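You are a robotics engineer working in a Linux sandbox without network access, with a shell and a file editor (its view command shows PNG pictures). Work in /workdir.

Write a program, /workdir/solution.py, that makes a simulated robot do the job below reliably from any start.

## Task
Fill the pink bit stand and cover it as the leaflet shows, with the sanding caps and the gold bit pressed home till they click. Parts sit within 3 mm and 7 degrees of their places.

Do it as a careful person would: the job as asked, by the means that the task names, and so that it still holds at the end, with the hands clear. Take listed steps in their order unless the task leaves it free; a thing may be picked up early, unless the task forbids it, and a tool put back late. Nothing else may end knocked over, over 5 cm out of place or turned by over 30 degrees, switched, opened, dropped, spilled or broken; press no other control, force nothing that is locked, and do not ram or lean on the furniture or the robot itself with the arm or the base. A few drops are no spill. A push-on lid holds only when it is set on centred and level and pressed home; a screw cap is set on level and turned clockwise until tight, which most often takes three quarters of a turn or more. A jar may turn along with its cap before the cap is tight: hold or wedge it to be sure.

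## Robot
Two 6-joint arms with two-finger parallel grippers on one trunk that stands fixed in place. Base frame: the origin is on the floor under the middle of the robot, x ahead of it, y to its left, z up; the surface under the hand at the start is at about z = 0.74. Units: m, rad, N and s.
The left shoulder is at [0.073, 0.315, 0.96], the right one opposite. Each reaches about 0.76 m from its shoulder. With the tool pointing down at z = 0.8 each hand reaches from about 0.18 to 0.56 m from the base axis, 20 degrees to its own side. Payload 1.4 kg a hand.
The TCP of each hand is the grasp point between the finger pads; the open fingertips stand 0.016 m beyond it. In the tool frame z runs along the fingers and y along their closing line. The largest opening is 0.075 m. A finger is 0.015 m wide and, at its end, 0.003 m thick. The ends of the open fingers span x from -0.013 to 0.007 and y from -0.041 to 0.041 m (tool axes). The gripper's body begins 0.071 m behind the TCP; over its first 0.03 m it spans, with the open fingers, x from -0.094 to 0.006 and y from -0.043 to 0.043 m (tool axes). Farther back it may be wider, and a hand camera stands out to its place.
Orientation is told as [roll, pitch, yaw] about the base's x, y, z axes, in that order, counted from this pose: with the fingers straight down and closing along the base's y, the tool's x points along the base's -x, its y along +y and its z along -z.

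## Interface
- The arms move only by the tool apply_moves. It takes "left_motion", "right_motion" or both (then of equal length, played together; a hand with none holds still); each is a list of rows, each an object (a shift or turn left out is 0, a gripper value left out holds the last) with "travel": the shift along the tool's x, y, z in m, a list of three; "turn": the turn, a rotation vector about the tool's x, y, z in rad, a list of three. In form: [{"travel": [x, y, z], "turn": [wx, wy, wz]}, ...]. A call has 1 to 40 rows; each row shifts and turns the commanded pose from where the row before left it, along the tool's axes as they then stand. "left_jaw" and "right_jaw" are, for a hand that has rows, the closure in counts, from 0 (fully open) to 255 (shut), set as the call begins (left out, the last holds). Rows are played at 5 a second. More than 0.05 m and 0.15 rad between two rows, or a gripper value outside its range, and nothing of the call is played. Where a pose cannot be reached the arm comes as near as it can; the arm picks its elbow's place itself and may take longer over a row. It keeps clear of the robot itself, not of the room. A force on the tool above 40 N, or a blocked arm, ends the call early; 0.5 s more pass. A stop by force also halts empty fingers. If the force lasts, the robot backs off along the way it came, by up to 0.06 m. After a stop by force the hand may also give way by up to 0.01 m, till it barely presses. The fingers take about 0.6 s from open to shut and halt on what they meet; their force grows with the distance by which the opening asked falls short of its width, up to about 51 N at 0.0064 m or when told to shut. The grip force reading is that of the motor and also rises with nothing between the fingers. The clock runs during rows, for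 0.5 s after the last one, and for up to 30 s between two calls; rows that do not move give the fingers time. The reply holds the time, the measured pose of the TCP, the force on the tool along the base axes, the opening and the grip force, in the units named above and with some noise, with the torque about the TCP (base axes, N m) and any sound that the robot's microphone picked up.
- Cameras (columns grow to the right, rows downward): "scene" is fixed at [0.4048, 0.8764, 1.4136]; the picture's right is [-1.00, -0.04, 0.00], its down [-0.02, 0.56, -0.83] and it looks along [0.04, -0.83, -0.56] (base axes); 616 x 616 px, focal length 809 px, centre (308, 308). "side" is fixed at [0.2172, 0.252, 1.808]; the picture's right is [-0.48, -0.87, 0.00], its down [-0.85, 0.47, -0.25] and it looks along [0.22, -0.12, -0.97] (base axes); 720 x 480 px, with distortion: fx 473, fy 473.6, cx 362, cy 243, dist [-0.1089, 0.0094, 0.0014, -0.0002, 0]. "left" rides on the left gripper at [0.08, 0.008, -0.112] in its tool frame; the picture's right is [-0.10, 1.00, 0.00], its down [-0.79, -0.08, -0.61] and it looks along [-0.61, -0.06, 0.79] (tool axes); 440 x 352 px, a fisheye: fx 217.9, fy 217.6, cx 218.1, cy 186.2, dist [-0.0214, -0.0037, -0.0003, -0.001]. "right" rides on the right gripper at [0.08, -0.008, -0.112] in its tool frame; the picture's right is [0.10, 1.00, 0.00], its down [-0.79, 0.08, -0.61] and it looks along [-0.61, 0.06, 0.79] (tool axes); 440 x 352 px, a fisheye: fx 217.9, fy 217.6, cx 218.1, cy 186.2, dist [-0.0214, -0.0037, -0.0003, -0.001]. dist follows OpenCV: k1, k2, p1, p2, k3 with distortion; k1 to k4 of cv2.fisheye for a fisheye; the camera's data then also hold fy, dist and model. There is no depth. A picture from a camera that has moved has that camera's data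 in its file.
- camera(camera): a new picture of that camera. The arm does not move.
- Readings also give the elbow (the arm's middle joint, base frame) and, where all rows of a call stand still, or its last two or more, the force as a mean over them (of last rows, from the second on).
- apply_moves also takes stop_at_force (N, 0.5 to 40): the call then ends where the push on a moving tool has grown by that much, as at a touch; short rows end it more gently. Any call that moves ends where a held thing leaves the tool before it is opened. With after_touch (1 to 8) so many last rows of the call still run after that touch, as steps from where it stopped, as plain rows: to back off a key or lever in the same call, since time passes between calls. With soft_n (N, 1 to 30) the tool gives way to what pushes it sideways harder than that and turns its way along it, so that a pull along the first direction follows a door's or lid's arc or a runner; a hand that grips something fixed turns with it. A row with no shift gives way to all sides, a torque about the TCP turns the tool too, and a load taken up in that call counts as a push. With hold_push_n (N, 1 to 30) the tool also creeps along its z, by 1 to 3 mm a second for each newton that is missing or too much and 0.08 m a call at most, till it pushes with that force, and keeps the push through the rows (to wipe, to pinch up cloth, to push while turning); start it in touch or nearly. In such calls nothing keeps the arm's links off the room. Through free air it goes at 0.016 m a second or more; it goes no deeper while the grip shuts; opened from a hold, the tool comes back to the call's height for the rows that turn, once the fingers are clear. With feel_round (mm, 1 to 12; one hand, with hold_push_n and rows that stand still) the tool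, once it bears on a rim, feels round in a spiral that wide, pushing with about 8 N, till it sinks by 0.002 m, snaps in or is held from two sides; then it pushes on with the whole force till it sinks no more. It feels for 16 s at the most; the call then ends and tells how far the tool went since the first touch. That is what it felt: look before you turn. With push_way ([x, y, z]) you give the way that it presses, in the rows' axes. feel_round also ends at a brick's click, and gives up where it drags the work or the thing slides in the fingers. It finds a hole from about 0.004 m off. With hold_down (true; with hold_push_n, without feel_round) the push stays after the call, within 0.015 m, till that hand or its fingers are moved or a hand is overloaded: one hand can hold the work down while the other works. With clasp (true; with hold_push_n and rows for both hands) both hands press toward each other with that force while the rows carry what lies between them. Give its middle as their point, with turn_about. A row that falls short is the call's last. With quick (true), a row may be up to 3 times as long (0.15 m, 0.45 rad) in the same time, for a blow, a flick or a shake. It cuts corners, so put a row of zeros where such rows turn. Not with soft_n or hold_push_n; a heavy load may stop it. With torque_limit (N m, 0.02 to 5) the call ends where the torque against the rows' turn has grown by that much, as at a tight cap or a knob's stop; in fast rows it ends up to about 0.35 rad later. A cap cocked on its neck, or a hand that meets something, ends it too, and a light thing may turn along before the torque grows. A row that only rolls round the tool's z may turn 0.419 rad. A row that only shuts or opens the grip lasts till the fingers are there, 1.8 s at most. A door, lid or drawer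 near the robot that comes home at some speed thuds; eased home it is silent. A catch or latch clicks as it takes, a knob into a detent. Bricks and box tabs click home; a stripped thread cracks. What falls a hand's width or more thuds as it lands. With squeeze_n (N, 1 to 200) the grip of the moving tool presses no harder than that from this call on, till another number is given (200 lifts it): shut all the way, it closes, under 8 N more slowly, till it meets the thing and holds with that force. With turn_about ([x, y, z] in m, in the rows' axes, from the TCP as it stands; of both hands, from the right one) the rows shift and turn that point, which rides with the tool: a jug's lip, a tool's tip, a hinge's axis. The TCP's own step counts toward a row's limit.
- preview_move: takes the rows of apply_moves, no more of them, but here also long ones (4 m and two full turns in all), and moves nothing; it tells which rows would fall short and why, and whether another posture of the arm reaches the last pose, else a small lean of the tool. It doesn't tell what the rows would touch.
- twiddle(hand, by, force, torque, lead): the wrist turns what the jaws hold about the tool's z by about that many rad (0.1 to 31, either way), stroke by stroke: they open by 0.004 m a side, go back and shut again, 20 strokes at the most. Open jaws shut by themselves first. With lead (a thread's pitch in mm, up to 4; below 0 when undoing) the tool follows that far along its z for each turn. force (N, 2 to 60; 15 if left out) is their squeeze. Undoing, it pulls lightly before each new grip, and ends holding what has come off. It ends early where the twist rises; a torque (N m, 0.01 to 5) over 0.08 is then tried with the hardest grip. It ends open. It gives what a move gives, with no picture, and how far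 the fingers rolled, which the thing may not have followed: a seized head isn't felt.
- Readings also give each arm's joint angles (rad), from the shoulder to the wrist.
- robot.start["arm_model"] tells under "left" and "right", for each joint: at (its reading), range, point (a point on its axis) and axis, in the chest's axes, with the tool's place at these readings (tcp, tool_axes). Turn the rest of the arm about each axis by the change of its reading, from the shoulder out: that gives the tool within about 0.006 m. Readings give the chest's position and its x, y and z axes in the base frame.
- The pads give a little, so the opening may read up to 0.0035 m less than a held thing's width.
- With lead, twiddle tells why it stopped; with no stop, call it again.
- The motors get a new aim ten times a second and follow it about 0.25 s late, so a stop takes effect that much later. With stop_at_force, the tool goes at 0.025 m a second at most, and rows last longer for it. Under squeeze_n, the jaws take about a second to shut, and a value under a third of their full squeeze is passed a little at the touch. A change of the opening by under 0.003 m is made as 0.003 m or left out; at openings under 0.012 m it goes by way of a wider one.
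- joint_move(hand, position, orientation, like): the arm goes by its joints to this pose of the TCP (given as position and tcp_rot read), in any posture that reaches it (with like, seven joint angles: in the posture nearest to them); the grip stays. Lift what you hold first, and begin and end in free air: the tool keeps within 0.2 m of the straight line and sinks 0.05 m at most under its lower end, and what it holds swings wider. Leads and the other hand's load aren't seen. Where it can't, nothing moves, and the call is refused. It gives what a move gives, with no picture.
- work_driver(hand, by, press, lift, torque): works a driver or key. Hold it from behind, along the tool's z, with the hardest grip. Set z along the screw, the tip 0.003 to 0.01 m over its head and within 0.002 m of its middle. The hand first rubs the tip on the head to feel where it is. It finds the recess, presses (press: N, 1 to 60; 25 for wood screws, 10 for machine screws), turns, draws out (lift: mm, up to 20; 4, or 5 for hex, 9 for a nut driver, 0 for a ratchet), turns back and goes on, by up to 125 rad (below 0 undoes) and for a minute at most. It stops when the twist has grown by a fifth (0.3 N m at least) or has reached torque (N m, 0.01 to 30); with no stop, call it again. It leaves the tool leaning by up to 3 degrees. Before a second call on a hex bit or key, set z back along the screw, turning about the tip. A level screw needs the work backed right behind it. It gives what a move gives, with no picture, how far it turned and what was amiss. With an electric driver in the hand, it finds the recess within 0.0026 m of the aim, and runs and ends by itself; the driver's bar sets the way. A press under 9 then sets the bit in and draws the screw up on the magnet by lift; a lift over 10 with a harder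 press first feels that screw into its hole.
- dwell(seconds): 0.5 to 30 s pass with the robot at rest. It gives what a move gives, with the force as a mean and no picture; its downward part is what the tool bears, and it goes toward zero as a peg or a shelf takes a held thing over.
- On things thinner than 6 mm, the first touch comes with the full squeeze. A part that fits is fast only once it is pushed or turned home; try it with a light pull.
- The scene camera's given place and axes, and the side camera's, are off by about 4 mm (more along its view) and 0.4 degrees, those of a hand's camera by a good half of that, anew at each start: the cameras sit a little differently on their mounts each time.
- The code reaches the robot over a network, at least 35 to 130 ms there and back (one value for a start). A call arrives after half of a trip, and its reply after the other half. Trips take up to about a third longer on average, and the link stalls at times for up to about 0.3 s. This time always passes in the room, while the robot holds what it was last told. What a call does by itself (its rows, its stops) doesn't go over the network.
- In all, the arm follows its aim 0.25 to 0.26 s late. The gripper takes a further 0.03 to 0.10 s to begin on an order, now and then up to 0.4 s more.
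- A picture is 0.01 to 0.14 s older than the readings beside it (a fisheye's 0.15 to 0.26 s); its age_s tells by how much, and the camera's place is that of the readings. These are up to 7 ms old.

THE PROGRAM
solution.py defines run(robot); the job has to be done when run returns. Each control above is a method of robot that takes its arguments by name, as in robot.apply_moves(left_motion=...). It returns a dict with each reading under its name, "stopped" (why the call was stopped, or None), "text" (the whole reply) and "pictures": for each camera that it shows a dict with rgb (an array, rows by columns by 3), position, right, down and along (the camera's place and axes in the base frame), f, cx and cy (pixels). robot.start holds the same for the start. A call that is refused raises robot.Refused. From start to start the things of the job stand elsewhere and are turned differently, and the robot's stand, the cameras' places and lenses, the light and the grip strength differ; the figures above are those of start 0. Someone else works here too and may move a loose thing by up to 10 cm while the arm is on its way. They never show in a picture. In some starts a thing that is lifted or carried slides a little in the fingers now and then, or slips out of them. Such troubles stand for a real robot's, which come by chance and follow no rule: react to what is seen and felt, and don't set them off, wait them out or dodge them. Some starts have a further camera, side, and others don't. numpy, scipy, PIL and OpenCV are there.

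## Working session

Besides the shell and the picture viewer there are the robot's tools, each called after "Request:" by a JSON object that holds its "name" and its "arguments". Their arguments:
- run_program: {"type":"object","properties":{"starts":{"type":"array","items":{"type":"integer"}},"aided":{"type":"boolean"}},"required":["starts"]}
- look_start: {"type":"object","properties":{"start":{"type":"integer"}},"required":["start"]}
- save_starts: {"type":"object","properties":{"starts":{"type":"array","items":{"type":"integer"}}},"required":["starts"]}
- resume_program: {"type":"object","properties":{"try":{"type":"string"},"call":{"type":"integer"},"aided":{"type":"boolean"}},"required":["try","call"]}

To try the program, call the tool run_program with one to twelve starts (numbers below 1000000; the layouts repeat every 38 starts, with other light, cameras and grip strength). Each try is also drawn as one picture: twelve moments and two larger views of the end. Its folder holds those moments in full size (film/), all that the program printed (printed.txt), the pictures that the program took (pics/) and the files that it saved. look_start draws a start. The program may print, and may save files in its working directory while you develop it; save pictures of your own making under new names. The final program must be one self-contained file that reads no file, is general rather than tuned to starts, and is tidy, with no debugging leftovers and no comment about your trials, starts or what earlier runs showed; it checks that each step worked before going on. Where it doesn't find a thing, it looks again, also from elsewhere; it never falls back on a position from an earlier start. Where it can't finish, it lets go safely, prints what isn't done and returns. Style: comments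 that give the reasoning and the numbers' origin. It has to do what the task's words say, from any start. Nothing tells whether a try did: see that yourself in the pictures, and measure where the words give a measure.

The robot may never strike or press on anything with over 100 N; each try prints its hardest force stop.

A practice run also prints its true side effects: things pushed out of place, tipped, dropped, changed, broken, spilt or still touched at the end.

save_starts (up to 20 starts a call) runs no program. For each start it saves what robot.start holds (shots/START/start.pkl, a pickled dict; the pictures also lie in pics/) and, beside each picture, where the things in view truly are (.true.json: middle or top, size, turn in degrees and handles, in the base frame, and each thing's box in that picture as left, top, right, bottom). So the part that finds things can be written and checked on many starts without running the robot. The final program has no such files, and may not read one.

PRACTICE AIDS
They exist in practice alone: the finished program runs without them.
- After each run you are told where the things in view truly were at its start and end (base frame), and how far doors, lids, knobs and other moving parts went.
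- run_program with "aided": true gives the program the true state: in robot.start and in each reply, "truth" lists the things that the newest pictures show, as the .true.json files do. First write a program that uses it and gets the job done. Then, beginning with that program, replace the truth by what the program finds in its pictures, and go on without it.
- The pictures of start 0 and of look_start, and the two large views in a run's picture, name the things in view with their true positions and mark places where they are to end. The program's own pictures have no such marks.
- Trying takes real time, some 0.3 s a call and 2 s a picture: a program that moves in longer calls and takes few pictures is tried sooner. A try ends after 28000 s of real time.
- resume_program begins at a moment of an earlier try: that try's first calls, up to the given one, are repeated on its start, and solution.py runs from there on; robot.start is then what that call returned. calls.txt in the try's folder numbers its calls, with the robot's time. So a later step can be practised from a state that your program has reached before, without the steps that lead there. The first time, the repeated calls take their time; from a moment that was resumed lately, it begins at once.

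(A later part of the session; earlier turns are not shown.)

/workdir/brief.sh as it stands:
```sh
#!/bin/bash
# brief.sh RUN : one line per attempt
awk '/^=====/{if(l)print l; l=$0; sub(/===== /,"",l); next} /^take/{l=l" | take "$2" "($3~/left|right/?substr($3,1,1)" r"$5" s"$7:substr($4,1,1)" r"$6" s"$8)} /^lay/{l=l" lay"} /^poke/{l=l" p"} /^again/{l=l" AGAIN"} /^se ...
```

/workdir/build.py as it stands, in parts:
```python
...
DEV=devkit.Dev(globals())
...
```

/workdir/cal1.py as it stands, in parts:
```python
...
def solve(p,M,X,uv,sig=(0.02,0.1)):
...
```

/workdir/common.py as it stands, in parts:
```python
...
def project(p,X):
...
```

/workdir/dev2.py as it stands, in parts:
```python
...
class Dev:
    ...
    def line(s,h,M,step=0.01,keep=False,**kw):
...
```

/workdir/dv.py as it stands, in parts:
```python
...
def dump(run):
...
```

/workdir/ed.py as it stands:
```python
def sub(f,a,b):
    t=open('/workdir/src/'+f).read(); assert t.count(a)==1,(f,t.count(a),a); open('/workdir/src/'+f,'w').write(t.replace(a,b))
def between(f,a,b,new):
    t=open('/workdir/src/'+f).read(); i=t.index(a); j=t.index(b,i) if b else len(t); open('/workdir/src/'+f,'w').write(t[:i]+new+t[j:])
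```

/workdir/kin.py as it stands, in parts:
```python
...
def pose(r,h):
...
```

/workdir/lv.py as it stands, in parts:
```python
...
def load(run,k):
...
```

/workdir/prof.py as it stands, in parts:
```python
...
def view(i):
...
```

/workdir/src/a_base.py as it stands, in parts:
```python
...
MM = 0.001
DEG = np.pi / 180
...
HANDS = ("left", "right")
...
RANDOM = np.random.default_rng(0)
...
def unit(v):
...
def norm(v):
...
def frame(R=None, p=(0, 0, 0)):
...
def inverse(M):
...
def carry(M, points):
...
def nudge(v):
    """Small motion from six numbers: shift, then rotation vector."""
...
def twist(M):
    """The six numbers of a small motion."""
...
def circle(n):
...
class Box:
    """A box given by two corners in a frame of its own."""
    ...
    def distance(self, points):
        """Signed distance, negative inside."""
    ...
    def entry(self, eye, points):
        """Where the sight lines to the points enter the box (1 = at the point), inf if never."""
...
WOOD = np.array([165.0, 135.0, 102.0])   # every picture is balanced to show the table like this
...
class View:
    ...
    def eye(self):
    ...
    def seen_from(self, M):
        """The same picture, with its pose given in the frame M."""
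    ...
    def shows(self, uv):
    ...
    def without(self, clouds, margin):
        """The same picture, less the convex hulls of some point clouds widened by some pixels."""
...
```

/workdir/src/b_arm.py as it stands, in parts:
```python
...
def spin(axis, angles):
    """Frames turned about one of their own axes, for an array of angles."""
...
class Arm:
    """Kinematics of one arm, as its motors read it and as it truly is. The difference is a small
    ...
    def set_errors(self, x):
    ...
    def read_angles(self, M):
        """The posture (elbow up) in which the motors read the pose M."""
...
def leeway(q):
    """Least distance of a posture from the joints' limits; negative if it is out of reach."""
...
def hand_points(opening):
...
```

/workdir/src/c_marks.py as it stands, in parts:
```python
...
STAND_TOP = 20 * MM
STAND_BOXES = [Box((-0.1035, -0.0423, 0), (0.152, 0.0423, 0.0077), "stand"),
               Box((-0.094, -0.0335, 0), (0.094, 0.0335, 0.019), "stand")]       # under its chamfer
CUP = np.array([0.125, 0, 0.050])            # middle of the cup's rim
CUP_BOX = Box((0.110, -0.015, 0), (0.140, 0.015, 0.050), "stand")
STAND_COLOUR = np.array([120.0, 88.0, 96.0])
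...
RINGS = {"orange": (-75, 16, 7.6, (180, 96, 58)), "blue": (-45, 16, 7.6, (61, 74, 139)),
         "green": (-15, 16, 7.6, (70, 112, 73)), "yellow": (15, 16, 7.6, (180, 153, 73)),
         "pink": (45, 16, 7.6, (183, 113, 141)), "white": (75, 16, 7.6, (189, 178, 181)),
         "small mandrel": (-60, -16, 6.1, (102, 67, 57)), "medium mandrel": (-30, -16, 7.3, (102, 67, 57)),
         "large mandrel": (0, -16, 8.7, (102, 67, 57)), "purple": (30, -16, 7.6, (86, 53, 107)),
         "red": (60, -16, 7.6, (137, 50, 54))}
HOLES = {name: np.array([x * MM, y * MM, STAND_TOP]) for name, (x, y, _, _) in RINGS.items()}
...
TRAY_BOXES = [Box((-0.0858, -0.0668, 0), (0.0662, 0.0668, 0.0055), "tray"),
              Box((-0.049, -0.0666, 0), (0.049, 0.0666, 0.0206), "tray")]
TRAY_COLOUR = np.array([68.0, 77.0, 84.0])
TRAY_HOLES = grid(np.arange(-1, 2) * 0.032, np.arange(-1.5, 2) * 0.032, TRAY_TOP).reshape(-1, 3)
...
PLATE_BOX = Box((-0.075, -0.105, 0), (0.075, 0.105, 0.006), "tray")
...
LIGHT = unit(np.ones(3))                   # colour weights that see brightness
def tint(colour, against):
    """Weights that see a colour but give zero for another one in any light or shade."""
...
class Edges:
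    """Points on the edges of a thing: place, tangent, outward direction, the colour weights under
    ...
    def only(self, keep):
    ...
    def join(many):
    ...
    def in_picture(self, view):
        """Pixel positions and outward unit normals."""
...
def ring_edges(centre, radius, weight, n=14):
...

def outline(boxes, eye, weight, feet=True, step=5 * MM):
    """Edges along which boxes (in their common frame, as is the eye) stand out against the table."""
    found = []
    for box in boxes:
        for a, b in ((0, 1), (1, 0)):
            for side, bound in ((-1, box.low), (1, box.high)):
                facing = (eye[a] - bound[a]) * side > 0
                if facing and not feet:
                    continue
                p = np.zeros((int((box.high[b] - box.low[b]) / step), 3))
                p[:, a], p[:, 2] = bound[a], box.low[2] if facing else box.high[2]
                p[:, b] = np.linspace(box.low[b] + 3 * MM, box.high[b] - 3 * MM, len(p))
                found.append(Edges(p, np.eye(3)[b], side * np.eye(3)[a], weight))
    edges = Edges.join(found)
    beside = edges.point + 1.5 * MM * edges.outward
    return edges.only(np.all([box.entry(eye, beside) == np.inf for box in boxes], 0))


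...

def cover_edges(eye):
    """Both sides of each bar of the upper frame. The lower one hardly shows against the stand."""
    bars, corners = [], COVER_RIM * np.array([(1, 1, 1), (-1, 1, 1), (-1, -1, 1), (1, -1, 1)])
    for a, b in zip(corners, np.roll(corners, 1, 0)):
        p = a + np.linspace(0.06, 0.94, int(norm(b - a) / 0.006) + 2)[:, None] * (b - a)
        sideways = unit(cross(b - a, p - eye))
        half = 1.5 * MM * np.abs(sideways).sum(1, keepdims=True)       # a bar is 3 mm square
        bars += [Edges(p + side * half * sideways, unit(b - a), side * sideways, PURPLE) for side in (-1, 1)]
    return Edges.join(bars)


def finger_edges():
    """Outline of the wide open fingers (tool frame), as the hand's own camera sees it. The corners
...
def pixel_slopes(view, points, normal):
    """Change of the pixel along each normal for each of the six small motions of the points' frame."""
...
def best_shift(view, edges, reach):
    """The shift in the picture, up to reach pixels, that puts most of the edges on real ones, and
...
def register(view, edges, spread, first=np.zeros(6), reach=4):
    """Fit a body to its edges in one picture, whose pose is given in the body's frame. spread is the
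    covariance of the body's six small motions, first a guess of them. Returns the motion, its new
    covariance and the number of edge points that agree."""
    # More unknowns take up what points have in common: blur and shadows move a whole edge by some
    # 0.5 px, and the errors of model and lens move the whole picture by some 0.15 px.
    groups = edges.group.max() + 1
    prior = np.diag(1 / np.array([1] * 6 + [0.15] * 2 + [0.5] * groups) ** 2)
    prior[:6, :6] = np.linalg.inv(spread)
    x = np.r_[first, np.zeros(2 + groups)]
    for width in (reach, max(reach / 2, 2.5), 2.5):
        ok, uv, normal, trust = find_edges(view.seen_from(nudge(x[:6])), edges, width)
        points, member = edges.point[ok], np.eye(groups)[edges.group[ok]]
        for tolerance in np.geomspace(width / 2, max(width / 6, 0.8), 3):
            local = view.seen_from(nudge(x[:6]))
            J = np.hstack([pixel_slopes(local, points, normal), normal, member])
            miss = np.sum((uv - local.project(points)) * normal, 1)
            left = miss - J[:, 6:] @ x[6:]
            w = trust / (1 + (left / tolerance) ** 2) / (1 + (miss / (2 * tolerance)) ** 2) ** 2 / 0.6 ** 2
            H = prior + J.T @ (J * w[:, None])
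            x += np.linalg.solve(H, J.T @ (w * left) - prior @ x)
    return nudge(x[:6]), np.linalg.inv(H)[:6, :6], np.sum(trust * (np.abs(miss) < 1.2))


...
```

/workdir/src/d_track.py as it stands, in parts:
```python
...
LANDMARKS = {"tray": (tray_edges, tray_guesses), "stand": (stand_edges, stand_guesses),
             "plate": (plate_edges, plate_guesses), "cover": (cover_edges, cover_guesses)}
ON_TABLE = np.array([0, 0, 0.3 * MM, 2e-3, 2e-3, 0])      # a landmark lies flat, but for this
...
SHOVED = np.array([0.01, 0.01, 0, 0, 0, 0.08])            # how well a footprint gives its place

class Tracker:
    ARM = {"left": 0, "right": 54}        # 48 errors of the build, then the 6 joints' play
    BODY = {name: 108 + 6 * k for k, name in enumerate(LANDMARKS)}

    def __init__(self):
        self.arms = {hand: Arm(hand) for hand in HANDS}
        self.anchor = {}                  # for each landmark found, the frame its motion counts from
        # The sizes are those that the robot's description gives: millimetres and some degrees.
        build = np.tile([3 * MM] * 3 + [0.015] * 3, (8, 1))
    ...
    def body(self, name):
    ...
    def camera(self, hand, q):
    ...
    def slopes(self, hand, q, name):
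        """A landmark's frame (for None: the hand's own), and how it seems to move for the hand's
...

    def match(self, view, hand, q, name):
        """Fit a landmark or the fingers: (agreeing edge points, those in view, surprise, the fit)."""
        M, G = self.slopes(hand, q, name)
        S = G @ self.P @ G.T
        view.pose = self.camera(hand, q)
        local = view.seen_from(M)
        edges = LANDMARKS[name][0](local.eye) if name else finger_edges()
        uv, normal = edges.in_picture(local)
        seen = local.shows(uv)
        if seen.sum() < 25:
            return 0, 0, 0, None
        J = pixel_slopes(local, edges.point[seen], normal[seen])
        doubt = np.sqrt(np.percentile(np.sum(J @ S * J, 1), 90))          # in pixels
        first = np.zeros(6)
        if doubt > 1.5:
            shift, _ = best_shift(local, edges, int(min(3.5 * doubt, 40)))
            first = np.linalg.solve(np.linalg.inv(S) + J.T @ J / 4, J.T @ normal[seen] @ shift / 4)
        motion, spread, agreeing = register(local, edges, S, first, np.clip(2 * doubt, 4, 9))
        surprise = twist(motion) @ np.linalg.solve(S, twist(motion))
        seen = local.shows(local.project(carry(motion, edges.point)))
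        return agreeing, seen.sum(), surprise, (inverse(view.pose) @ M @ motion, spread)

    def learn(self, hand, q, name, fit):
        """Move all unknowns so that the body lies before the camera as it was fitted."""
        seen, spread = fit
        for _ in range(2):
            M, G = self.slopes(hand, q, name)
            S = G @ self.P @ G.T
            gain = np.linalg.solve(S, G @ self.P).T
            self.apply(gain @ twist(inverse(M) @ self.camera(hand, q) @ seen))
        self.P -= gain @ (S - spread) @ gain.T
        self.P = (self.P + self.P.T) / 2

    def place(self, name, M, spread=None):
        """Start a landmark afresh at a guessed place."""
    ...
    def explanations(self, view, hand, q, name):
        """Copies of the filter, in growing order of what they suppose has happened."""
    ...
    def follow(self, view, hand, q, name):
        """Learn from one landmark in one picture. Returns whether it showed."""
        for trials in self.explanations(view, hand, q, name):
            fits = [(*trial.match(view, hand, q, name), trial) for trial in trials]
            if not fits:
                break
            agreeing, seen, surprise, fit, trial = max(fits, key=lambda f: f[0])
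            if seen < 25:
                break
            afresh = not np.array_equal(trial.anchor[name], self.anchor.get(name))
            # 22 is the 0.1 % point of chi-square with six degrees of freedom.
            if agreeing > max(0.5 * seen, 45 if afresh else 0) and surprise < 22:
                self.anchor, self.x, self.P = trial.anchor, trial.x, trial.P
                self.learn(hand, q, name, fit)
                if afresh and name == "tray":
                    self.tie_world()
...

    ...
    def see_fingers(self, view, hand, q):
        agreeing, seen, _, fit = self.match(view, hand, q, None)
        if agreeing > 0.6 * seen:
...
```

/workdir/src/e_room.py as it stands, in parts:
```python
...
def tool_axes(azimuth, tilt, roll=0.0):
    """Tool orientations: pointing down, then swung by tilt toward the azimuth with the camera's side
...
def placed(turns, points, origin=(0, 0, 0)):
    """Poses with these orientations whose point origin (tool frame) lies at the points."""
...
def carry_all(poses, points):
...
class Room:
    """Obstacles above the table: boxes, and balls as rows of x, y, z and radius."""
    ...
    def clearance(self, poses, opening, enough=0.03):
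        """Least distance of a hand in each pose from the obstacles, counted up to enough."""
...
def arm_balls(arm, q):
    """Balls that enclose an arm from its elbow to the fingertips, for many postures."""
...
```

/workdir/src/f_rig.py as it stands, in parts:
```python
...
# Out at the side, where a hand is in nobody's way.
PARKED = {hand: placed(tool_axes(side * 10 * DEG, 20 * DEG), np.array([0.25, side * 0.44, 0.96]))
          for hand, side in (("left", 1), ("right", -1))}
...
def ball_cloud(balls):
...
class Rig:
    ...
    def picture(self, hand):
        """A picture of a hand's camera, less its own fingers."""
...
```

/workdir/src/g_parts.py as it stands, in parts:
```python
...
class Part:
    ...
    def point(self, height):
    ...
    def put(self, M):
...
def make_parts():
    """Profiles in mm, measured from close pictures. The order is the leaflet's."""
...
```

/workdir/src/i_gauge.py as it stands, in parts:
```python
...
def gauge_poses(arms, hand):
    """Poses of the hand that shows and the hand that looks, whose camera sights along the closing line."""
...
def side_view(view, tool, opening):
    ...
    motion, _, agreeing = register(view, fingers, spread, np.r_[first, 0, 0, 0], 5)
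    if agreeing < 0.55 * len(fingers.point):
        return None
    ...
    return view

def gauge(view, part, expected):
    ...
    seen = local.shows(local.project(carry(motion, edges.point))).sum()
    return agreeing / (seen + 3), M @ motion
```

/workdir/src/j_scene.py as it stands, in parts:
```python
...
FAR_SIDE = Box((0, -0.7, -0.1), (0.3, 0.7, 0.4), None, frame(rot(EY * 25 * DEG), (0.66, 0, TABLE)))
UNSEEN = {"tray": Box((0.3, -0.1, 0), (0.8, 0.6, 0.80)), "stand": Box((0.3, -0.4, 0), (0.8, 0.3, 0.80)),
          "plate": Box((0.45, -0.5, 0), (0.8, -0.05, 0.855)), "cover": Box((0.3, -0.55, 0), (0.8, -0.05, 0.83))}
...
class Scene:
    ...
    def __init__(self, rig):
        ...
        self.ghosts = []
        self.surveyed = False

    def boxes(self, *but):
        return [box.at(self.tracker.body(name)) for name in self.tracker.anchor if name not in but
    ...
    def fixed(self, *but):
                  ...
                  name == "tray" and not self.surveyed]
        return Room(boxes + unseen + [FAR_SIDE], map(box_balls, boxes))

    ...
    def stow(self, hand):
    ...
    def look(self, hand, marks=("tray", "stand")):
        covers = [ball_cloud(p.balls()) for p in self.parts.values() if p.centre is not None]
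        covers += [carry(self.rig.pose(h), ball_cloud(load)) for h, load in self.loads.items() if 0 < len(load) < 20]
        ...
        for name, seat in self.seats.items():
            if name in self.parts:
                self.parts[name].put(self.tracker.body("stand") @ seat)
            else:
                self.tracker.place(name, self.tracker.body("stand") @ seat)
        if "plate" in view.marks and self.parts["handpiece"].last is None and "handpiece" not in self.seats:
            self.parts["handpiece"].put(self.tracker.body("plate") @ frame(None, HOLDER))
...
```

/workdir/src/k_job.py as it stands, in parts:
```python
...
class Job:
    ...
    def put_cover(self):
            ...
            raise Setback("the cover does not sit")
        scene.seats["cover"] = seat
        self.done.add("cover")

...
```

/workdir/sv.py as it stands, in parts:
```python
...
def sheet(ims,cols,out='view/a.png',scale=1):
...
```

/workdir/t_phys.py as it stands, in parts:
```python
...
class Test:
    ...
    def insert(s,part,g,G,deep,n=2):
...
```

```bash
cd /workdir; python - <<'E'
from ed import *
between('c_marks.py','def outline(','def cover_edges','''def sides(box, eye, step):
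    """For each of a box's four sides: whether it faces the eye, points along its top, its direction
    and its normal."""
    for a, b in ((0, 1), (1, 0)):
        for side, bound in ((-1, box.low), (1, box.high)):
            p = np.tile(box.high, (int((box.high[b] - box.low[b]) / step), 1))
            p[:, a], p[:, b] = bound[a], np.linspace(box.low[b] + 3 * MM, box.high[b] - 3 * MM, len(p))
            yield (eye[a] - bound[a]) * side > 0, p, np.eye(3)[b], side * np.eye(3)[a]


def outline(boxes, eye, weight, step=5 * MM):
    """Edges along which boxes (in their common frame, as is the eye) stand out against the table."""
    edges = Edges.join([Edges(p * (1, 1, not facing), along, out, weight)
                        for box in boxes for facing, p, along, out in sides(box, eye, step)])
    beside = edges.point + 1.5 * MM * edges.outward
    return edges.only(np.all([box.entry(eye, beside) == np.inf for box in boxes], 0))


def stand_edges(eye):
    """The polished sides mirror the table, so only top edges serve. The weights are those that found
    them most often in some hundred pictures."""
    found = [ring_edges(HOLES[name], r * MM, tint(np.array(c, float), STAND_COLOUR))
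             for name, (_, _, r, c) in RINGS.items()]
    found += [Edges(p, along, out, unit([-1, -1, 4] if facing else [0, -1, 1]))
              for facing, p, along, out in sides(STAND_BOXES[0], eye, 6 * MM)]
    found += [Edges(p, along, out, unit([0, 1, 1])) for facing, p, along, out in sides(STAND_FACE, eye, 8 * MM) if facing]
    edges = Edges.join(found)
    return edges.only(np.all([box.entry(eye, edges.point) > 1 for box in (CUP_BOX, STAND_BOXES[1])], 0))


def tray_edges(eye):
    holes = [ring_edges(hole, 2.7 * MM, -LIGHT, 6) for hole in TRAY_HOLES]
    return Edges.join(holes + [outline(TRAY_BOXES, eye, -tint(WOOD, TRAY_COLOUR))])


def plate_edges(eye):
    return outline([PLATE_BOX], eye, -tint(WOOD, TRAY_COLOUR), step=6 * MM)


''')
sub('c_marks.py','''CUP = np.array(''','''STAND_FACE = Box((-0.0929, -0.0324, 0), (0.0929, 0.0324, STAND_TOP))
CUP = np.array(''')
sub('c_marks.py','''covariance and the number of edge points that agree."""''','''covariance and for each edge point how well it agrees, from 0 to 1."""''')
sub('c_marks.py','''    return nudge(x[:6]), np.linalg.inv(H)[:6, :6], np.sum(trust * (np.abs(miss) < 1.2))''','''    agreeing = np.zeros(len(ok))
    agreeing[ok] = trust * (np.abs(miss) < 1.2)
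    return nudge(x[:6]), np.linalg.inv(H)[:6, :6], agreeing''')
sub('i_gauge.py','if agreeing < 0.55 * len(fingers.point):','if agreeing.mean() < 0.55:')
sub('i_gauge.py','return agreeing / (seen + 3)','return agreeing.sum() / (seen + 3)')
between('d_track.py','    def match(','    def learn(','''    def match(self, view, hand, q, name):
        """Fit a landmark or the fingers; None if too little of it is in the picture."""
        M, G = self.slopes(hand, q, name)
        view.pose = self.camera(hand, q)
        local = view.seen_from(M)
        edges = LANDMARKS[name][0](local.eye) if name else finger_edges()
        if local.shows(local.project(edges.point)).sum() >= 25:
            return Match(local, edges, G @ self.P @ G.T)

''')
sub('d_track.py','class Tracker:','''class Match:
    """A body fitted to its edges in a view whose pose is given in the body's frame, within a spread."""

    def __init__(self, view, edges, spread):
        uv, normal = edges.in_picture(view)
        seen = view.shows(uv)
        J = pixel_slopes(view, edges.point[seen], normal[seen])
        doubt = np.sqrt(np.percentile(np.sum(J @ spread * J, 1), 90))          # in pixels
        first = np.zeros(6)
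        if doubt > 1.5:
            shift, _ = best_shift(view, edges, int(min(3.5 * doubt, 40)))
            first = np.linalg.solve(np.linalg.inv(spread) + J.T @ J / 4, J.T @ normal[seen] @ shift / 4)
        motion, self.spread, agreeing = register(view, edges, spread, first, np.clip(2 * doubt, 4, 9))
        self.seen = inverse(view.pose) @ motion                               # its frame in the camera's
        # 22 is the 0.1 % point of chi-square with six degrees of freedom.
        self.likely = twist(motion) @ np.linalg.solve(spread, twist(motion)) < 22
        # Long edges agree however far a body has slid along them, so its x and y are counted apart.
        telling = (1 - edges.tangent[:, :2] ** 2) * view.shows(view.project(carry(motion, edges.point)))[:, None]
        self.support = np.min(agreeing @ telling)
        self.share = np.min((agreeing @ telling + 1) / (telling.sum(0) + 3))


class Tracker:''')
sub('d_track.py','''    def learn(self, hand, q, name, fit):
        """Move all unknowns so that the body lies before the camera as it was fitted."""
        seen, spread = fit
''','''    def learn(self, hand, q, name, match):
        """Move all unknowns so that the body lies before the camera as it was fitted."""
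''')
sub('d_track.py','self.camera(hand, q) @ seen))','self.camera(hand, q) @ match.seen))')
sub('d_track.py','(S - spread) @ gain.T','(S - match.spread) @ gain.T')
between('d_track.py','            fits = [(*trial.match','                if afresh and name','''            fits = [(match, trial) for trial in trials if (match := trial.match(view, hand, q, name))]
            if not fits:
                break
            match, trial = max(fits, key=lambda fit: fit[0].support)
            afresh = not np.array_equal(trial.anchor[name], self.anchor.get(name))
            if match.likely and (match.share > 0.55 and match.support > 14 if afresh else match.share > 0.42):
                self.anchor, self.x, self.P = trial.anchor, trial.x, trial.P
                self.learn(hand, q, name, match)
''')
between('d_track.py','        agreeing, seen, _, fit = self.match',None,'''        match = self.match(view, hand, q, None)
        if match and match.share > 0.55:
            self.learn(hand, q, None, match)
''')
sub('j_scene.py','''            if name in self.parts:
                self.parts[name].put(self.tracker.body("stand") @ seat)
            else:
                self.tracker.place(name, self.tracker.body("stand") @ seat)
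''','''            self.parts[name].put(self.tracker.body("stand") @ seat)
''')
sub('k_job.py','''        scene.seats["cover"] = seat
''','''        scene.marks += ("cover",)
''')
sub('j_scene.py','''        self.surveyed = False
''','''        self.surveyed = False
        self.marks = ("stand",)            # the landmarks that tell where the stand is
''')
sub('j_scene.py','''covers = [ball_cloud(p.balls()) for p in self.parts.values() if p.centre is not None]''','''covers = [ball_cloud(balls) for p in self.parts.values() if p.centre is not None
                  for balls in np.split(p.balls(), [4] if p.is_bit else [])]       # head and shank apart''')
E
cat > se3.py <<'E'
from lv import *
import os
from multiprocessing import Pool
PARTS=make_parts()
def one(a):
    run,k=a; v=load(run,k)
    if v.tag!='look' or 'stand' not in v.bodies: return
    cov=[]
    for n,(c,ax) in v.parts.items():
        if c is None: continue
        p=PARTS[n]; p.centre,p.axis=c,ax; cov+=[ball_cloud(b) for b in np.split(p.balls(),[4] if p.is_bit else [])]
    bare=v.without(cov,2); out=[]
    for name in ('stand','tray'):
      S=v.bodies[name]; r=[]
      for d,sp in [((0,0),np.array([MM,MM,MM,.004,.004,.004])),((.03,0),None),((-.045,0),None),((0,.032),None),((0.003,-0.003),None)]:
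        L=bare.seen_from(S@frame(None,(*d,0))); e=LANDMARKS[name][0](L.eye)
        if L.shows(L.project(e.point)).sum()<25 or norm(L.eye)>0.5: r.append((np.nan,)*3); continue
        m=Match(L,e,np.diag((SHOVED+ON_TABLE+np.array([0,0,MM,.003,.003,0]) if sp is None else sp)**2))
        r.append((m.share*m.likely,m.support,norm((inverse(S)@v.pose@m.seen)[:3,3])/MM))
      out.append((name in v.marks,norm(v.seen_from(S).eye),r))
    return run,k,out
if __name__=='__main__':
    jobs=[('028_start8',k) for k in range(3,252)]+[('028_start1',k) for k in range(3,600,3)]
    R=[r for r in Pool(2).map(one,jobs) if r]; pickle.dump(R,open('se3.pkl','wb'))
E
time OMP_NUM_THREADS=1 python se3.py; cat > se4.py <<'E'
from lv import *
np.set_printoptions(precision=2)
R=pickle.load(open('se3.pkl','rb'))
for i,name in enumerate(('stand','tray')):
    A=np.array([r[2][i][2] for r in R]); was=np.array([r[2][i][0] for r in R]); d=np.array([r[2][i][1] for r in R]); K=np.array([r[1] for r in R]); run=np.array([r[0][-1] for r in R])
    for lo,hi in ((0,0.25),(0.25,0.5)):
        m=(d>lo)&(d<hi)&~np.isnan(A[:,0,0]); print(name,lo,'n',m.sum(),'was',was[m].mean().round(2),'share pct',np.percentile(A[m,0,0],[3,10,25,50,90]),'>.42',(A[m,0,0]>.42).mean().round(2),'move',np.percentile(A[m,0,2],[50,90,99]))
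        W=A[m,1:].reshape(-1,3); bad=W[W[:,2]>6]; good=W[W[:,2]<3]
        print('   wrong',len(bad),np.percentile(bad[:,0],[50,90,99,100]),'accepted',((bad[:,0]>.55)&(bad[:,1]>14)).sum(),'| right',len(good),((good[:,0]>.55)&(good[:,1]>14)).mean().round(2))
    if i==0: print([(r,int(k),round(a,2)) for r,k,a,dd in zip(run.tolist(),K,A[:,0,0].tolist(),d) if a<0.42 and dd<0.25])
E
python se4.py
```

```text
stand 0 n 153 was 0.76 share pct [0.39 0.48 0.56 0.67 0.85] >.42 0.96 move [0.32 0.98 1.4 ]
   wrong 237 [0.11 0.2  0.31 0.38] accepted 0 | right 350 0.77
stand 0.25 n 152 was 0.48 share pct [0.22 0.33 0.42 0.54 0.71] >.42 0.76 move [0.41 1.31 2.16]
   wrong 113 [0.11 0.34 0.52 0.55] accepted 0 | right 429 0.44
[('8', 149, 0.39), ('8', 198, 0.39), ('8', 231, 0.28), ('8', 233, 0.3), ('8', 235, 0.29), ('1', 438, 0.39)]
tray 0 n 118 was 0.89 share pct [0.4  0.49 0.59 0.69 0.82] >.42 0.94 move [0.49 1.48 2.04]
   wrong 235 [0.23 0.34 0.48 0.55] accepted 1 | right 206 0.79
tray 0.25 n 152 was 0.51 share pct [0.35 0.52 0.59 0.68 0.83] >.42 0.95 move [0.78 1.57 2.65]
   wrong 201 [0.24 0.5  0.69 0.78] accepted 15 | right 309 0.89
real	0m19.898s
user	0m34.748s
sys	0m1.393s
```

```bash
cd /workdir; python - <<'E'
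from ed import *
sub('d_track.py','''        for trials in self.explanations(view, hand, q, name):
''','''        before = 0
        for trials in self.explanations(view, hand, q, name):
''')
sub('d_track.py','''            if match.likely and (match.share > 0.55 and match.support > 14 if afresh else match.share > 0.42):''','''            # In the right place some 0.5 to 0.85 of the edges agree, and in a wrong one under 0.4.
            enough = match.share > max(0.5, before + 0.2) and match.support > 14 if afresh else match.share > 0.42
            before = max(before, match.share * match.likely)
            if match.likely and enough:''')
E
cat > exp_e.py <<'E'
def work(self):
    rig=self.rig; import pickle; out=[]; hand='left' if DEV.start==1 else 'right'; side=1 if hand=='left' else -1; arm=rig.arms[hand]
    for h in HANDS: self.scene.stow(h)
    n=6000
    P=placed(tool_axes(RANDOM.uniform(-np.pi,np.pi,n),RANDOM.uniform(-50,60,n)*DEG)@spin(2,RANDOM.uniform(-1,1,n)*np.pi*(RANDOM.random(n)<0.3)),RANDOM.uniform((0.14,-0.15,0.755),(0.36,0.5,0.95),(n,3))*(1,side,1))
    P=P[leeway(arm.read_angles(P))>0.08][:900]
    for k,M in enumerate(P):
        s=twist(inverse(rig.aim[hand])@M)
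        try: r=rig.robot.r.preview_move(**{hand+'_motion':[{'travel':s[:3].tolist(),'turn':s[3:].tolist()}]})['text']
        except Exception as e: r='refused '+str(e)
        out.append((M,r))
    pickle.dump(out,open('prev.pkl','wb'))
    raise SystemExit
Job.work=work
E
python build.py dev "$(cat exp_e.py)"
```

```text
2614 lines
```

Request:
{"name": "run_program", "arguments": {"starts": [1]}}

```text
start 1: the program ran to its end; ended at 65 s after 902 calls; force stops 0; side effects: none; picture: runs/029_start1/film.png
truly, at the start (base frame, m): bit stand middle [0.509, -0.175, 0.765], turned -2.0 degrees; orange polisher middle [0.573, -0.046, 0.746], turned -61.0 degrees; blue polisher middle [0.572, 0.138, 0.769], turned -90.0 degrees; green polisher middle [0.457, 0.187, 0.746], turned -56.0 degrees; yellow polisher middle [0.534, 0.165, 0.746], turned 88.0 degrees; pink polisher middle [0.572, 0.042, 0.769], turned -90.0 degrees; white polisher middle [0.608, 0.077, 0.747], turned 50.0 degrees; small mandrel middle [0.572, 0.074, 0.765], turned -90.0 degrees; medium mandrel middle [0.459, 0.063, 0.752], turned 109.0 degrees; large mandrel middle [0.467, 0.091, 0.754], turned 145.0 degrees; purple brush bit middle [0.502, 0.011, 0.746], turned 104.0 degrees; red felt bit middle [0.631, 0.133, 0.746], turned 34.0 degrees; drill handpiece middle [0.635, -0.307, 0.799], turned -85.0 degrees; clear dust cover middle [0.545, -0.413, 0.783], turned -106.0 degrees; small sanding cap middle [0.475, 0.01, 0.745], turned -59.0 degrees; medium sanding cap middle [0.472, 0.13, 0.755], turned -90.0 degrees
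truly, at the end (base frame, m): bit stand middle [0.509, -0.175, 0.765], turned -2.0 degrees; orange polisher middle [0.573, -0.046, 0.746], turned -61.0 degrees; blue polisher middle [0.572, 0.138, 0.769], turned -90.0 degrees; green polisher middle [0.457, 0.187, 0.746], turned -56.0 degrees; yellow polisher middle [0.534, 0.165, 0.746], turned 88.0 degrees; pink polisher middle [0.572, 0.042, 0.769], turned -90.0 degrees; white polisher middle [0.608, 0.077, 0.747], turned 50.0 degrees; small mandrel middle [0.572, 0.074, 0.765], turned -90.0 degrees; medium mandrel middle [0.459, 0.063, 0.752], turned 109.0 degrees; large mandrel middle [0.467, 0.091, 0.754], turned 145.0 degrees; purple brush bit middle [0.502, 0.011, 0.746], turned 104.0 degrees; red felt bit middle [0.631, 0.133, 0.746], turned 34.0 degrees; drill handpiece middle [0.635, -0.307, 0.799], turned -85.0 degrees; clear dust cover middle [0.545, -0.413, 0.783], turned -106.0 degrees; small sanding cap middle [0.475, 0.01, 0.745], turned -59.0 degrees; medium sanding cap middle [0.472, 0.13, 0.755], turned -90.0 degrees
t 5 cpu 1 calls 2 views 0
```

```bash
cd /workdir; cat > body1.py <<'E'
from lv import *
import re,collections
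R=pickle.load(open('runs/029_start1/prev.pkl','rb'))
print(collections.Counter(re.sub(r'[-\d.]+','#',r)[:150] for M,r in R).most_common(5))
P=np.array([M for M,r in R]); body=np.array(['body' in r for M,r in R]); ok=np.array(['short' not in r for M,r in R]); print(body.sum(),ok.sum())
arm=Arm('left'); B=arm_balls(arm,arm.read_angles(P))
pts=carry_all(P,hand_points(0.075))
m=body|ok
from scipy.optimize import differential_evolution
def dist(g):
    box=Box((-1,-g[1],0),(g[0],g[1],g[2])); col=Box((-1,-g[4],0),(g[3],g[4],2))
    return np.minimum(*[(b.distance(B[m][...,:3])-B[m][...,3]).min(1) for b in (box,col)])
def cost(g):
    d=dist(g); return np.sum(np.where(body[m],np.clip(d/0.005+1,0,3),np.clip(-d/0.005+1,0,3)))
r=differential_evolution(cost,[(0,.3),(0,.7),(.7,1),(0,.25),(0,.4)],seed=1,maxiter=60,tol=1e-3); np.set_printoptions(precision=3); print(r.x,r.fun)
d=dist(r.x); print('body',np.percentile(d[body[m]],[50,90,97,100]),'ok',np.percentile(d[ok[m]],[0,1,3,10]))
import matplotlib
E
OMP_NUM_THREADS=1 python body1.py 2>&1 | tail -8
```

```text
[('every row is in reach', 632), ("left hand would fall short: row # (row #: the arm would meet the robot's body; short by # m and # rad; no clear posture reaches the last pose from her", 201), ("left hand would fall short: row # (row #: the arm would meet the robot's body; short by # m and # rad; another posture of the arm reaches the last pos", 56), ('left hand would fall short: row # (row #: joint # at its end (# is at the shoulder); short by # m and # rad; another posture of the arm reaches the la', 7), ('left hand would fall short: row # (row #: joint # at its end (# is at the shoulder); short by # m and # rad; no clear posture reaches the last pose fr', 4)]
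257 632
[0.16  0.425 0.874 0.042 0.11 ] 208.76878760325863
body [-0.023  0.01   0.034  0.053] ok [-0.042 -0.022 -0.011  0.009]
Traceback (most recent call last):
  File "/workdir/body1.py", line 17, in <module>
    import matplotlib
ModuleNotFoundError: No module named 'matplotlib'
```

```bash
cd /workdir; cat > body2.py <<'E'
from lv import *
from scipy.spatial import cKDTree
R=pickle.load(open('runs/029_start1/prev.pkl','rb'))
P=np.array([M for M,r in R]); body=np.array(['body' in r for M,r in R]); ok=np.array(['short' not in r for M,r in R])
pts=carry_all(P,hand_points(0.075)); F=pts[ok].reshape(-1,3); tree=cKDTree(F)
d=tree.query(pts[body])[0]; far=pts[body][np.arange(body.sum()),d.argmax(1)]; dm=d.max(1)
print(np.percentile(dm,[10,50,90])*1000, np.bincount(d.argmax(1)//1>=120))
ims=[]
for a,b,sel in ((0,2,lambda p:p[:,1]<0.15),(0,2,lambda p:p[:,1]>=0.15),(0,1,lambda p:p[:,2]<0.9),(0,1,lambda p:p[:,2]>=0.9)):
    im=np.full((500,400,3),255,np.uint8); o={0:-0.05,1:-0.3,2:0.7}; s={0:900,1:550 ,2:900}
    def px(p): return (int((p[a]-o[a])*s[a]),499-int((p[b]-o[b])*s[b]))
    for v in np.arange(-0.3,1.3,0.1):
        q=np.array([v]*3); cv2.line(im,(px(q)[0],0),(px(q)[0],499),(220,220,220)); cv2.line(im,(0,px(q)[1]),(399,px(q)[1]),(220,220,220)); cv2.putText(im,'%.1f'%v,(px(q)[0],495),0,0.35,0); cv2.putText(im,'%.1f'%v,(0,px(q)[1]),0,0.35,0)
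    for p in F[sel(F)]: cv2.circle(im,px(p),0,(0,160,0),-1)
    for p in far[sel(far)]: cv2.circle(im,px(p),2,(0,0,255),-1)
    ims.append(im)
sheet(ims,4)
E
OMP_NUM_THREADS=1 python body2.py
```

```text
[16.2 36.1 83.1] [151 106]
```

View /workdir/view/a.png

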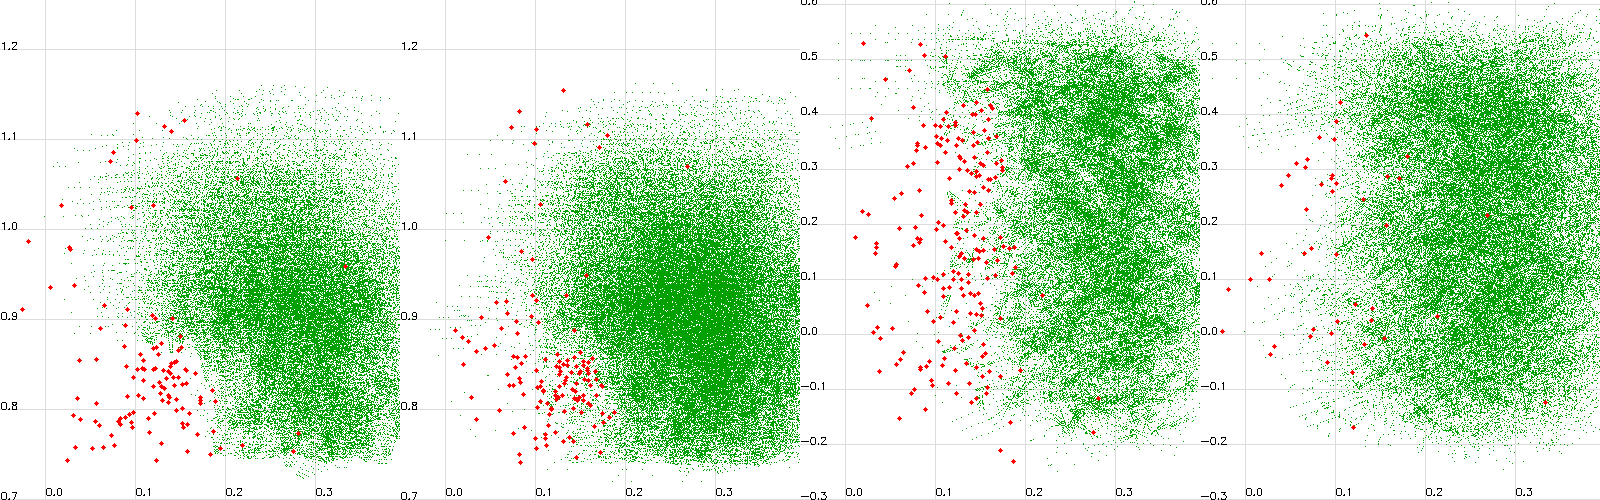

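```bash
cd /workdir; cat > body3.py <<'E'
from lv import *
R=pickle.load(open('runs/029_start1/prev.pkl','rb'))
P=np.array([M for M,r in R]); body=np.array(['body' in r for M,r in R]); ok=np.array(['short' not in r for M,r in R]); last=np.array(['no clear posture' in r for M,r in R])
for X,Z,X2 in [(0.18,0.87,0.11),(0.19,0.88,0.125),(0.2,0.89,0.135),(0.21,0.9,0.15)]:
    room=Room([Box((-1,-0.46,0),(X,0.46,Z)),Box((-1,-0.42,0),(X2,0.42,1.3))]); c=room.clearance(P,0.075)
    print(X,'body&last outside',(c[body&last]>0).sum(),'of',(body&last).sum(),'body other',(c[body&~last]>0).sum(),'ok inside',(c[ok]<0).sum())
arm=Arm('left')
for M,cc in zip(P[body&last&(c>-0.015)],c[body&last&(c>-0.015)]): print((M[:3,3]*1000).round(),M[:3,2].round(1),M[:3,0].round(1),(cc*1000).round(),arm.read_angles(M))
E
OMP_NUM_THREADS=1 python body3.py
```

```text
0.18 body&last outside 0 of 201 body other 9 ok inside 117
0.19 body&last outside 0 of 201 body other 4 ok inside 183
0.2 body&last outside 0 of 201 body other 2 ok inside 245
0.21 body&last outside 0 of 201 body other 1 ok inside 312
```

```bash
cd /workdir; python - <<'E'
from ed import *
sub('j_scene.py','''UNSEEN = {''','''# The robot keeps its hands off its own plinth and shoulders; this is that reach, plus 15 mm.
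OWN_BODY = [Box((-1, -0.46, 0), (0.195, 0.46, 0.885)), Box((-1, -0.38, 0), (0.12, 0.38, 1.3))]
UNSEEN = {''')
sub('j_scene.py','Room(boxes + unseen + [FAR_SIDE], ','Room(boxes + unseen + OWN_BODY + [FAR_SIDE], ')
sub('f_rig.py','np.array([0.25, side * 0.44, 0.96])','np.array([0.27, side * 0.45, 0.96])')
E
python - <<'E'
import sys; sys.path.insert(0,'/workdir/src')
from k_job import *
r=Room(OWN_BODY); arms={h:Arm(h) for h in HANDS}
for a in arms.values(): a.mount=frame(None,(0.08,0.008,-0.112)); a.set_errors(np.zeros(48))
print(r.clearance(np.array([PARKED['left'],*gauge_poses(arms,'left')]),0.01,0.1))
E
./brief.sh 028_start1 | grep -v "1 t [0-9.]* | take [a-z]* . r[0-9.]* s[-0-9]* p seat$" | grep -v "t [0-9.]* !left arm stopped: out of reach$" | cut -c1-170
```

```text
[0.02861413 0.00638967 0.1       ]
pink 1 t 296.9 | take pink r r0.03 s35 p p seat
yellow 1 t 372.3 | take yellow l r0.18 s102 lay
yellow 2 t 416.4 | take yellow l r0.06 s56 p seat
white 1 t 483.5 | take white l r0.23 s134 lay !left arm stopped: out of reach lay !left arm stopped: out of reach lay !left arm stopped: out of reach lay !left arm stoppe
white 2 t 527.4 !no way to take the white lay !left arm stopped: out of reach lay !left arm stopped: out of reach lay !left arm stopped: out of reach !left arm stopped: o
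white 3 t 604.6 !no way to take the white lay !left arm stopped: out of reach lay !left arm stopped: out of reach lay
white 4 t 635.6 !right arm stopped: out of reach
white 5 t 654.0 !right arm stopped: out of reach
white 6 t 656.8 !right arm stopped: out of reach
white 7 t 671.0 | take white r r0.07 s53 p seat
medium mandrel 1 t 803.6 | take medium l r0.05 s129 lay
medium mandrel 2 t 851.1 | take medium l r0.09 s54 p seat
large mandrel 1 t 915.7 | take large l r0.04 s84 lay
large mandrel 3 t 964.1 | take large r r0.06 s55 p seat
medium cap 1 t 1034.2 | take medium r r0.03 s35 AGAIN !no clear way for the right hand lay
small cap 1 t 1114.2 | take small l r0.09 s-90 lay
small cap 2 t 1172.1 | take small l r0.12 s60 p seat CLICK seat
medium cap 2 t 1254.2 | take medium r r0.07 s53 p seat CLICK seat
large cap 1 t 1346.2 | take large l r0.11 s65 p seat CLICK seat
purple 1 t 1442.0 | take purple l r0.08 s-121 !fingers did not close on the purple
purple 2 t 1471.0 | take purple l r0.06 s145 !fingers did not close on the purple
red 1 t 1504.0 | take red l r0.05 s-56 lay !left arm stopped: out of reach lay !left arm stopped: out of reach lay !left arm stopped: out of reach lay !left arm stopped: 
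red 2 t 1548.6 !red is not to be found lay !left arm stopped: out of reach lay !left arm stopped: out of reach lay !left arm stopped: out of reach !left arm stopped: out 
purple 3 t 1886.3 !no way to take the purple lay !left arm stopped: out of reach lay !left arm stopped: out of reach lay !left arm stopped: out of reach !left arm stopped
purple 4 t 1969.3 !no way to take the purple lay !left arm stopped: out of reach lay !left arm stopped: out of reach lay !left arm stopped: out of reach !left arm stopped
red 3 t 1997.1 !right arm stopped: out of reach lay !left arm stopped: out of reach lay !left arm stopped: out of reach lay !left arm stopped: out of reach !left arm stop
red 4 t 2129.3 !right arm stopped: out of reach lay !left arm stopped: out of reach lay !left arm stopped: out of reach lay !left arm stopped: out of reach !left arm stop
purple 5 t 2270.8 !no way to take the purple lay !left arm stopped: out of reach lay !left arm stopped: out of reach lay !left arm stopped: out of reach !left arm stopped
purple 6 t 2298.7 !no way to take the purple lay !left arm stopped: out of reach lay !left arm stopped: out of reach lay !left arm stopped: out of reach !left arm stopped
red 5 t 2327.3 !right arm stopped: out of reach lay !left arm stopped: out of reach lay !left arm stopped: out of reach lay !left arm stopped: out of reach !left arm stop
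red 6 t 2460.7 !right arm stopped: out of reach lay !left arm stopped: out of reach lay !left arm stopped: out of reach lay !left arm stopped: out of reach !left arm stop
purple 7 t 2605.0 !no way to take the purple lay !left arm stopped: out of reach lay !left arm stopped: out of reach lay !left arm stopped: out of reach !left arm stopped
purple 8 t 2635.3 !no way to take the purple lay !left arm stopped: out of reach lay !left arm stopped: out of reach lay !left arm stopped: out of reach !left arm stopped
red 7 t 2713.1 SLIP !left arm stopped: stopped in row 13 (left ha lay !left arm stopped: out of reach lay !left arm stopped: out of reach lay !left arm stopped: out of re
red 8 t 2980.8 !right arm stopped: out of reach lay !left arm stopped: out of reach lay
purple 9 t 3106.9 | take purple l r0.09 s109 !fingers did not close on the purple
red 9 t 3131.3 | take red l r0.07 s55 p seat
cover 1 t 3287.9 !fingers did not close on the cover's knob
cover 2 t 3319.8 !fingers did not close on the cover's knob
cover 3 t 3350.2 !fingers did not close on the cover's knob
cover 4 t 3376.4 !fingers did not close on the cover's knob
cover 5 t 3401.6 !fingers did not close on the cover's knob
cover 6 t 3426.6 !fingers did not close on the cover's knob
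cover 7 t 3451.3 !fingers did not close on the cover's knob
cover 8 t 3476.7 !fingers did not close on the cover's knob
cover 9 t 3501.2 !fingers did not close on the cover's knob
handpiece 1 t 3529.7 | take handpiece r r0.02 s30 p
gold 1 t 3595.0 | take gold r r0.02 s31 p seat !gold is not in its place
gold 2 t 3700.1 | take gold r r0.03 s30 !gold is no longer where it was
gold 3 t 3723.3 | take gold r r0.11 s101 !fingers did not close on the gold
gold 4 t 3754.0 | take gold r r0.27 s-174 lay
gold 5 t 3796.9 | take gold r r0.08 s47 !how the gold is held is not to be seen lay
gold 6 t 3860.3 !right arm stopped: out of reach
gold 7 t 3873.4 | take gold r r0.11 s55 !how the gold is held is not to be seen lay
gold 8 t 3936.3 | take gold r r0.09 s49 p p p p p p p p p p p p AGAIN p p p p p p p p p p p p !gold did not go in lay
gold 9 t 4202.2 !right arm stopped: out of reach
```

```bash
cd /workdir; L=runs/028_start1/log.txt; sed -n '/===== purple 1/,/===== red 1/p' $L | grep -v "look" | cut -c1-170; sed -n '/===== cover 1/,/===== cover 3/p' $L | grep -v "look"| cut -c1-170;  sed -n '/===== handpiece 1/,/===== gold 2/p' $L | cut -c1-170 | grep -v "look . *t* call"; sed -n '/===== medium cap 1/,/===== small cap 1/p' $L | grep -v "look"| cut -c1-170
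```

```text
===== purple 1 t 1442.0
  fit purple m0.57 [510, 9, 746] [0.95, 0.3, 0.01] err [ 2.4 -1.8 -0.1] tilt 90
options [(np.float64(2.1), 'purple', True), (np.float64(0.18), 'purple', False)]
take purple left risk 0.08 slant -121 w 2.4 open 18 z [0.47, 0.22, -0.85] foot [-7.2  0.   8.2] h [1.3]
recheck 0.55 1.0 [ 1.6 -0.4  0. ] ['tray', 'stand']
miss [-0.4  0.2  0.1] push 3.1
  [v211 down l  call 816]
width 1.1 planned 2.4
!!!!! SETBACK the fingers did not close on the purple
===== purple 2 t 1471.0
  fit purple m0.47 [509, 11, 747] [0.93, 0.37, -0.08] err [ 2.2 -1.7  1.6] tilt 90
options [(np.float64(2.1), 'purple', True), (np.float64(0.16), 'purple', False)]
take purple left risk 0.06 slant 145 w 2.4 open 17 z [0.72, 0.27, -0.64] foot [5.  0.  6.9] h [2.3]
recheck 0.26 1.0 [-0.8  0.4  0. ] ['tray']
miss [0.  0.4 0. ] push 1.3
  [v216 down l  call 831]
width 1.0 planned 2.4
!!!!! SETBACK the fingers did not close on the purple
===== red 1 t 1504.0
===== cover 1 t 3287.9
  cover found [536.8, -385.7, 745.7] err [ 8.  32.   0.2] yaw -0.6 tilt 0.4/0
cover plan right 0.05 [0.3, -0.16, -0.94] y in cover [0.98, -0.17, 0.0]
  cover hover [536.8, -385.6, 745.8] err [ 8.  32.1  0.3] yaw -0.6 tilt 0.3/0
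width 0.1
!!!!! SETBACK the fingers did not close on the cover's knob
===== cover 2 t 3319.8
  cover found [537.1, -385.9, 745.5] err [ 8.2 31.8  0. ] yaw -0.7 tilt 0.1/0
cover plan right 0.05 [0.3, -0.16, -0.94] y in cover [0.98, -0.17, 0.0]
  cover hover [537.2, -386.0, 745.6] err [ 8.1 31.7  0.1] yaw -0.7 tilt 0.0/0
width 0.1
!!!!! SETBACK the fingers did not close on the cover's knob
===== cover 3 t 3350.2
===== handpiece 1 t 3529.7
  [v577 look r p call 1818]
  [v578 look r p call 1820]
  [v579 look r p call 1822]
collet 0.69 [-0.4 -0.8 -2.2]
options [(np.float64(0.02), 'handpiece', True)]
take handpiece right risk 0.02 slant 30 w 19.4 open 36 z [0.5, -0.03, -0.87] foot [25.4  0.  56.5] h [46.8]
miss [-0.4  0.2 -0.3] push 1.0
  [v581 down r  call 1831]
width 18.2 planned 19.4
goal risk 0.02 slant 30
  [v582 look r s call 1836]
  [v583 look r s call 1838]
poke [ 0.3 -0.2] [ 0.  -0.1] [ 2.6 -0.7] depth 39.8 lag 1.5 push 0.3 
collet 0.73 [ 2.6  0.3 -1.3]
===== gold 1 t 3595.0
  [v588 look l ts call 1856]
  fit gold m0.73 [533, 36, 778] [0.0, 0.0, 1.0] 
options [(np.float64(0.02), 'gold', True)]
take gold right risk 0.02 slant 31 w 6.6 open 27 z [0.42, 0.29, -0.86] foot [16.8  0.  36.4] h [28.]
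recheck 0.55 1.0 [-0. -0.  0.] ['tray']
miss [0.2 0.1 1.6] push -0.1
  [v591 down r  call 1867]
width 5.1 planned 6.6
  [v592 gauge l  call 1873]
  gauge gold 0.45 foot shift [-5.6 -0.   1.5] swing -14
  [v593 gauge l  call 1875]
  gauge gold 0.78 foot shift [-2.5 -0.   1.1] swing -3
goal risk 0.01 slant 28
  [v594 look r s call 1878]
  [v595 look r s call 1880]
poke [ 0.5 -0.3] [ 1.3 -0.1] [5.5 0.4] depth 5.9 lag 4.1 push 5.9 
  press [-0.3  0.2 -0.8] 4.0 0
  press [-0.1 -0.5 -1. ] 7.0 0
  press [-0.1  0.  -1.3] 10.1 0
  press [ 0.   0.2 -2.1] 13.7 0
  press [ 0.  -0.1 -2.3] 14.6 0
  press [ 3.1  0.2 -3.2] 13.0 0
  press [ 5.5  1.2 -2.7] 14.1 0
  press [ 5.5  0.9 -1.9] 15.1 0
  press [ 5.   0.9 -1.1] 14.7 0
  press [ 4.9  1.5 -1. ] 14.7 0
  press [ 4.2  0.5 -0.8] 15.4 0
  press [ 3.1  0.8 -0.7] 15.5 0
  press [ 2.9  0.3 -0.8] 15.7 0
  press [ 2.7  0.5 -1. ] 16.6 0
  press [ 2.7  0.5 -1.3] 17.3 0
  press [ 2.6  0.7 -1.6] 19.2 0
  press [ 2.   0.  -1.9] 19.9 0
  press [ 1.3  0.8 -2.8] 19.8 0
  press [ 1.  -0.3 -3.7] 19.3 0
  press [ 0.7  0.4 -4.2] 21.7 0
  press [ 3.2  0.5 -4.9] 22.0 0
  press [ 5.   0.8 -5.6] 21.4 0
  press [ 3.2  0.5 -5.2] 21.5 0
  press [ 3.3  0.2 -5.3] 21.3 0
  press [ 3.5  0.2 -5.4] 21.7 0
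  press [ 2.9  0.7 -5.7] 21.9 0
  press [ 2.4 -0.2 -6.4] 22.3 0
  press [ 2.   1.  -7.1] 23.1 0
  press [ 1.8  0.2 -9. ] 22.8 0
  press [ 1.2  0.4 -9.8] 21.9 0
   << 1919 ['heard: thud'] None
seat gold 0.0 0.02 2.51 [-0.8 -1.3  5.9] 0
!!!!! SETBACK the gold is not in its place
===== gold 2 t 3700.1
===== medium cap 1 t 1034.2
  fit medium cap m0.66 [467, 127, 755] [0.0, 0.0, 1.0] err [3.8 0.2 0. ] tilt 0
options [(np.float64(0.03), 'medium cap', True)]
take medium cap right risk 0.03 slant 35 w 12.6 open 28 z [0.55, 0.14, -0.82] foot [ 8.8  0.  20.8] h [10.8]
recheck 0.5 1.0 [-0.8 -0.4  0. ] ['tray']
miss [0.3 0.2 0.2] push 1.6
  [v157 down r  call 584]
width 11.8 planned 12.6
  [v158 gauge l  call 590]
  gauge medium cap 0.84 foot shift [-0.3  0.   1.2] swing -3
  gauge large cap 0.49 foot shift [ 1.  0. -0.] swing 4
goal risk 0.0 slant 31
again: no clear way for the left hand
!!!!! SETBACK no clear way for the right hand
lay medium cap right risk 0.10 slant 31 w 12.8 open 19 z [0.28, 0.48, -0.83] foot [ 8.5  0.  21.9] h [5.1]
===== small cap 1 t 1114.2
```

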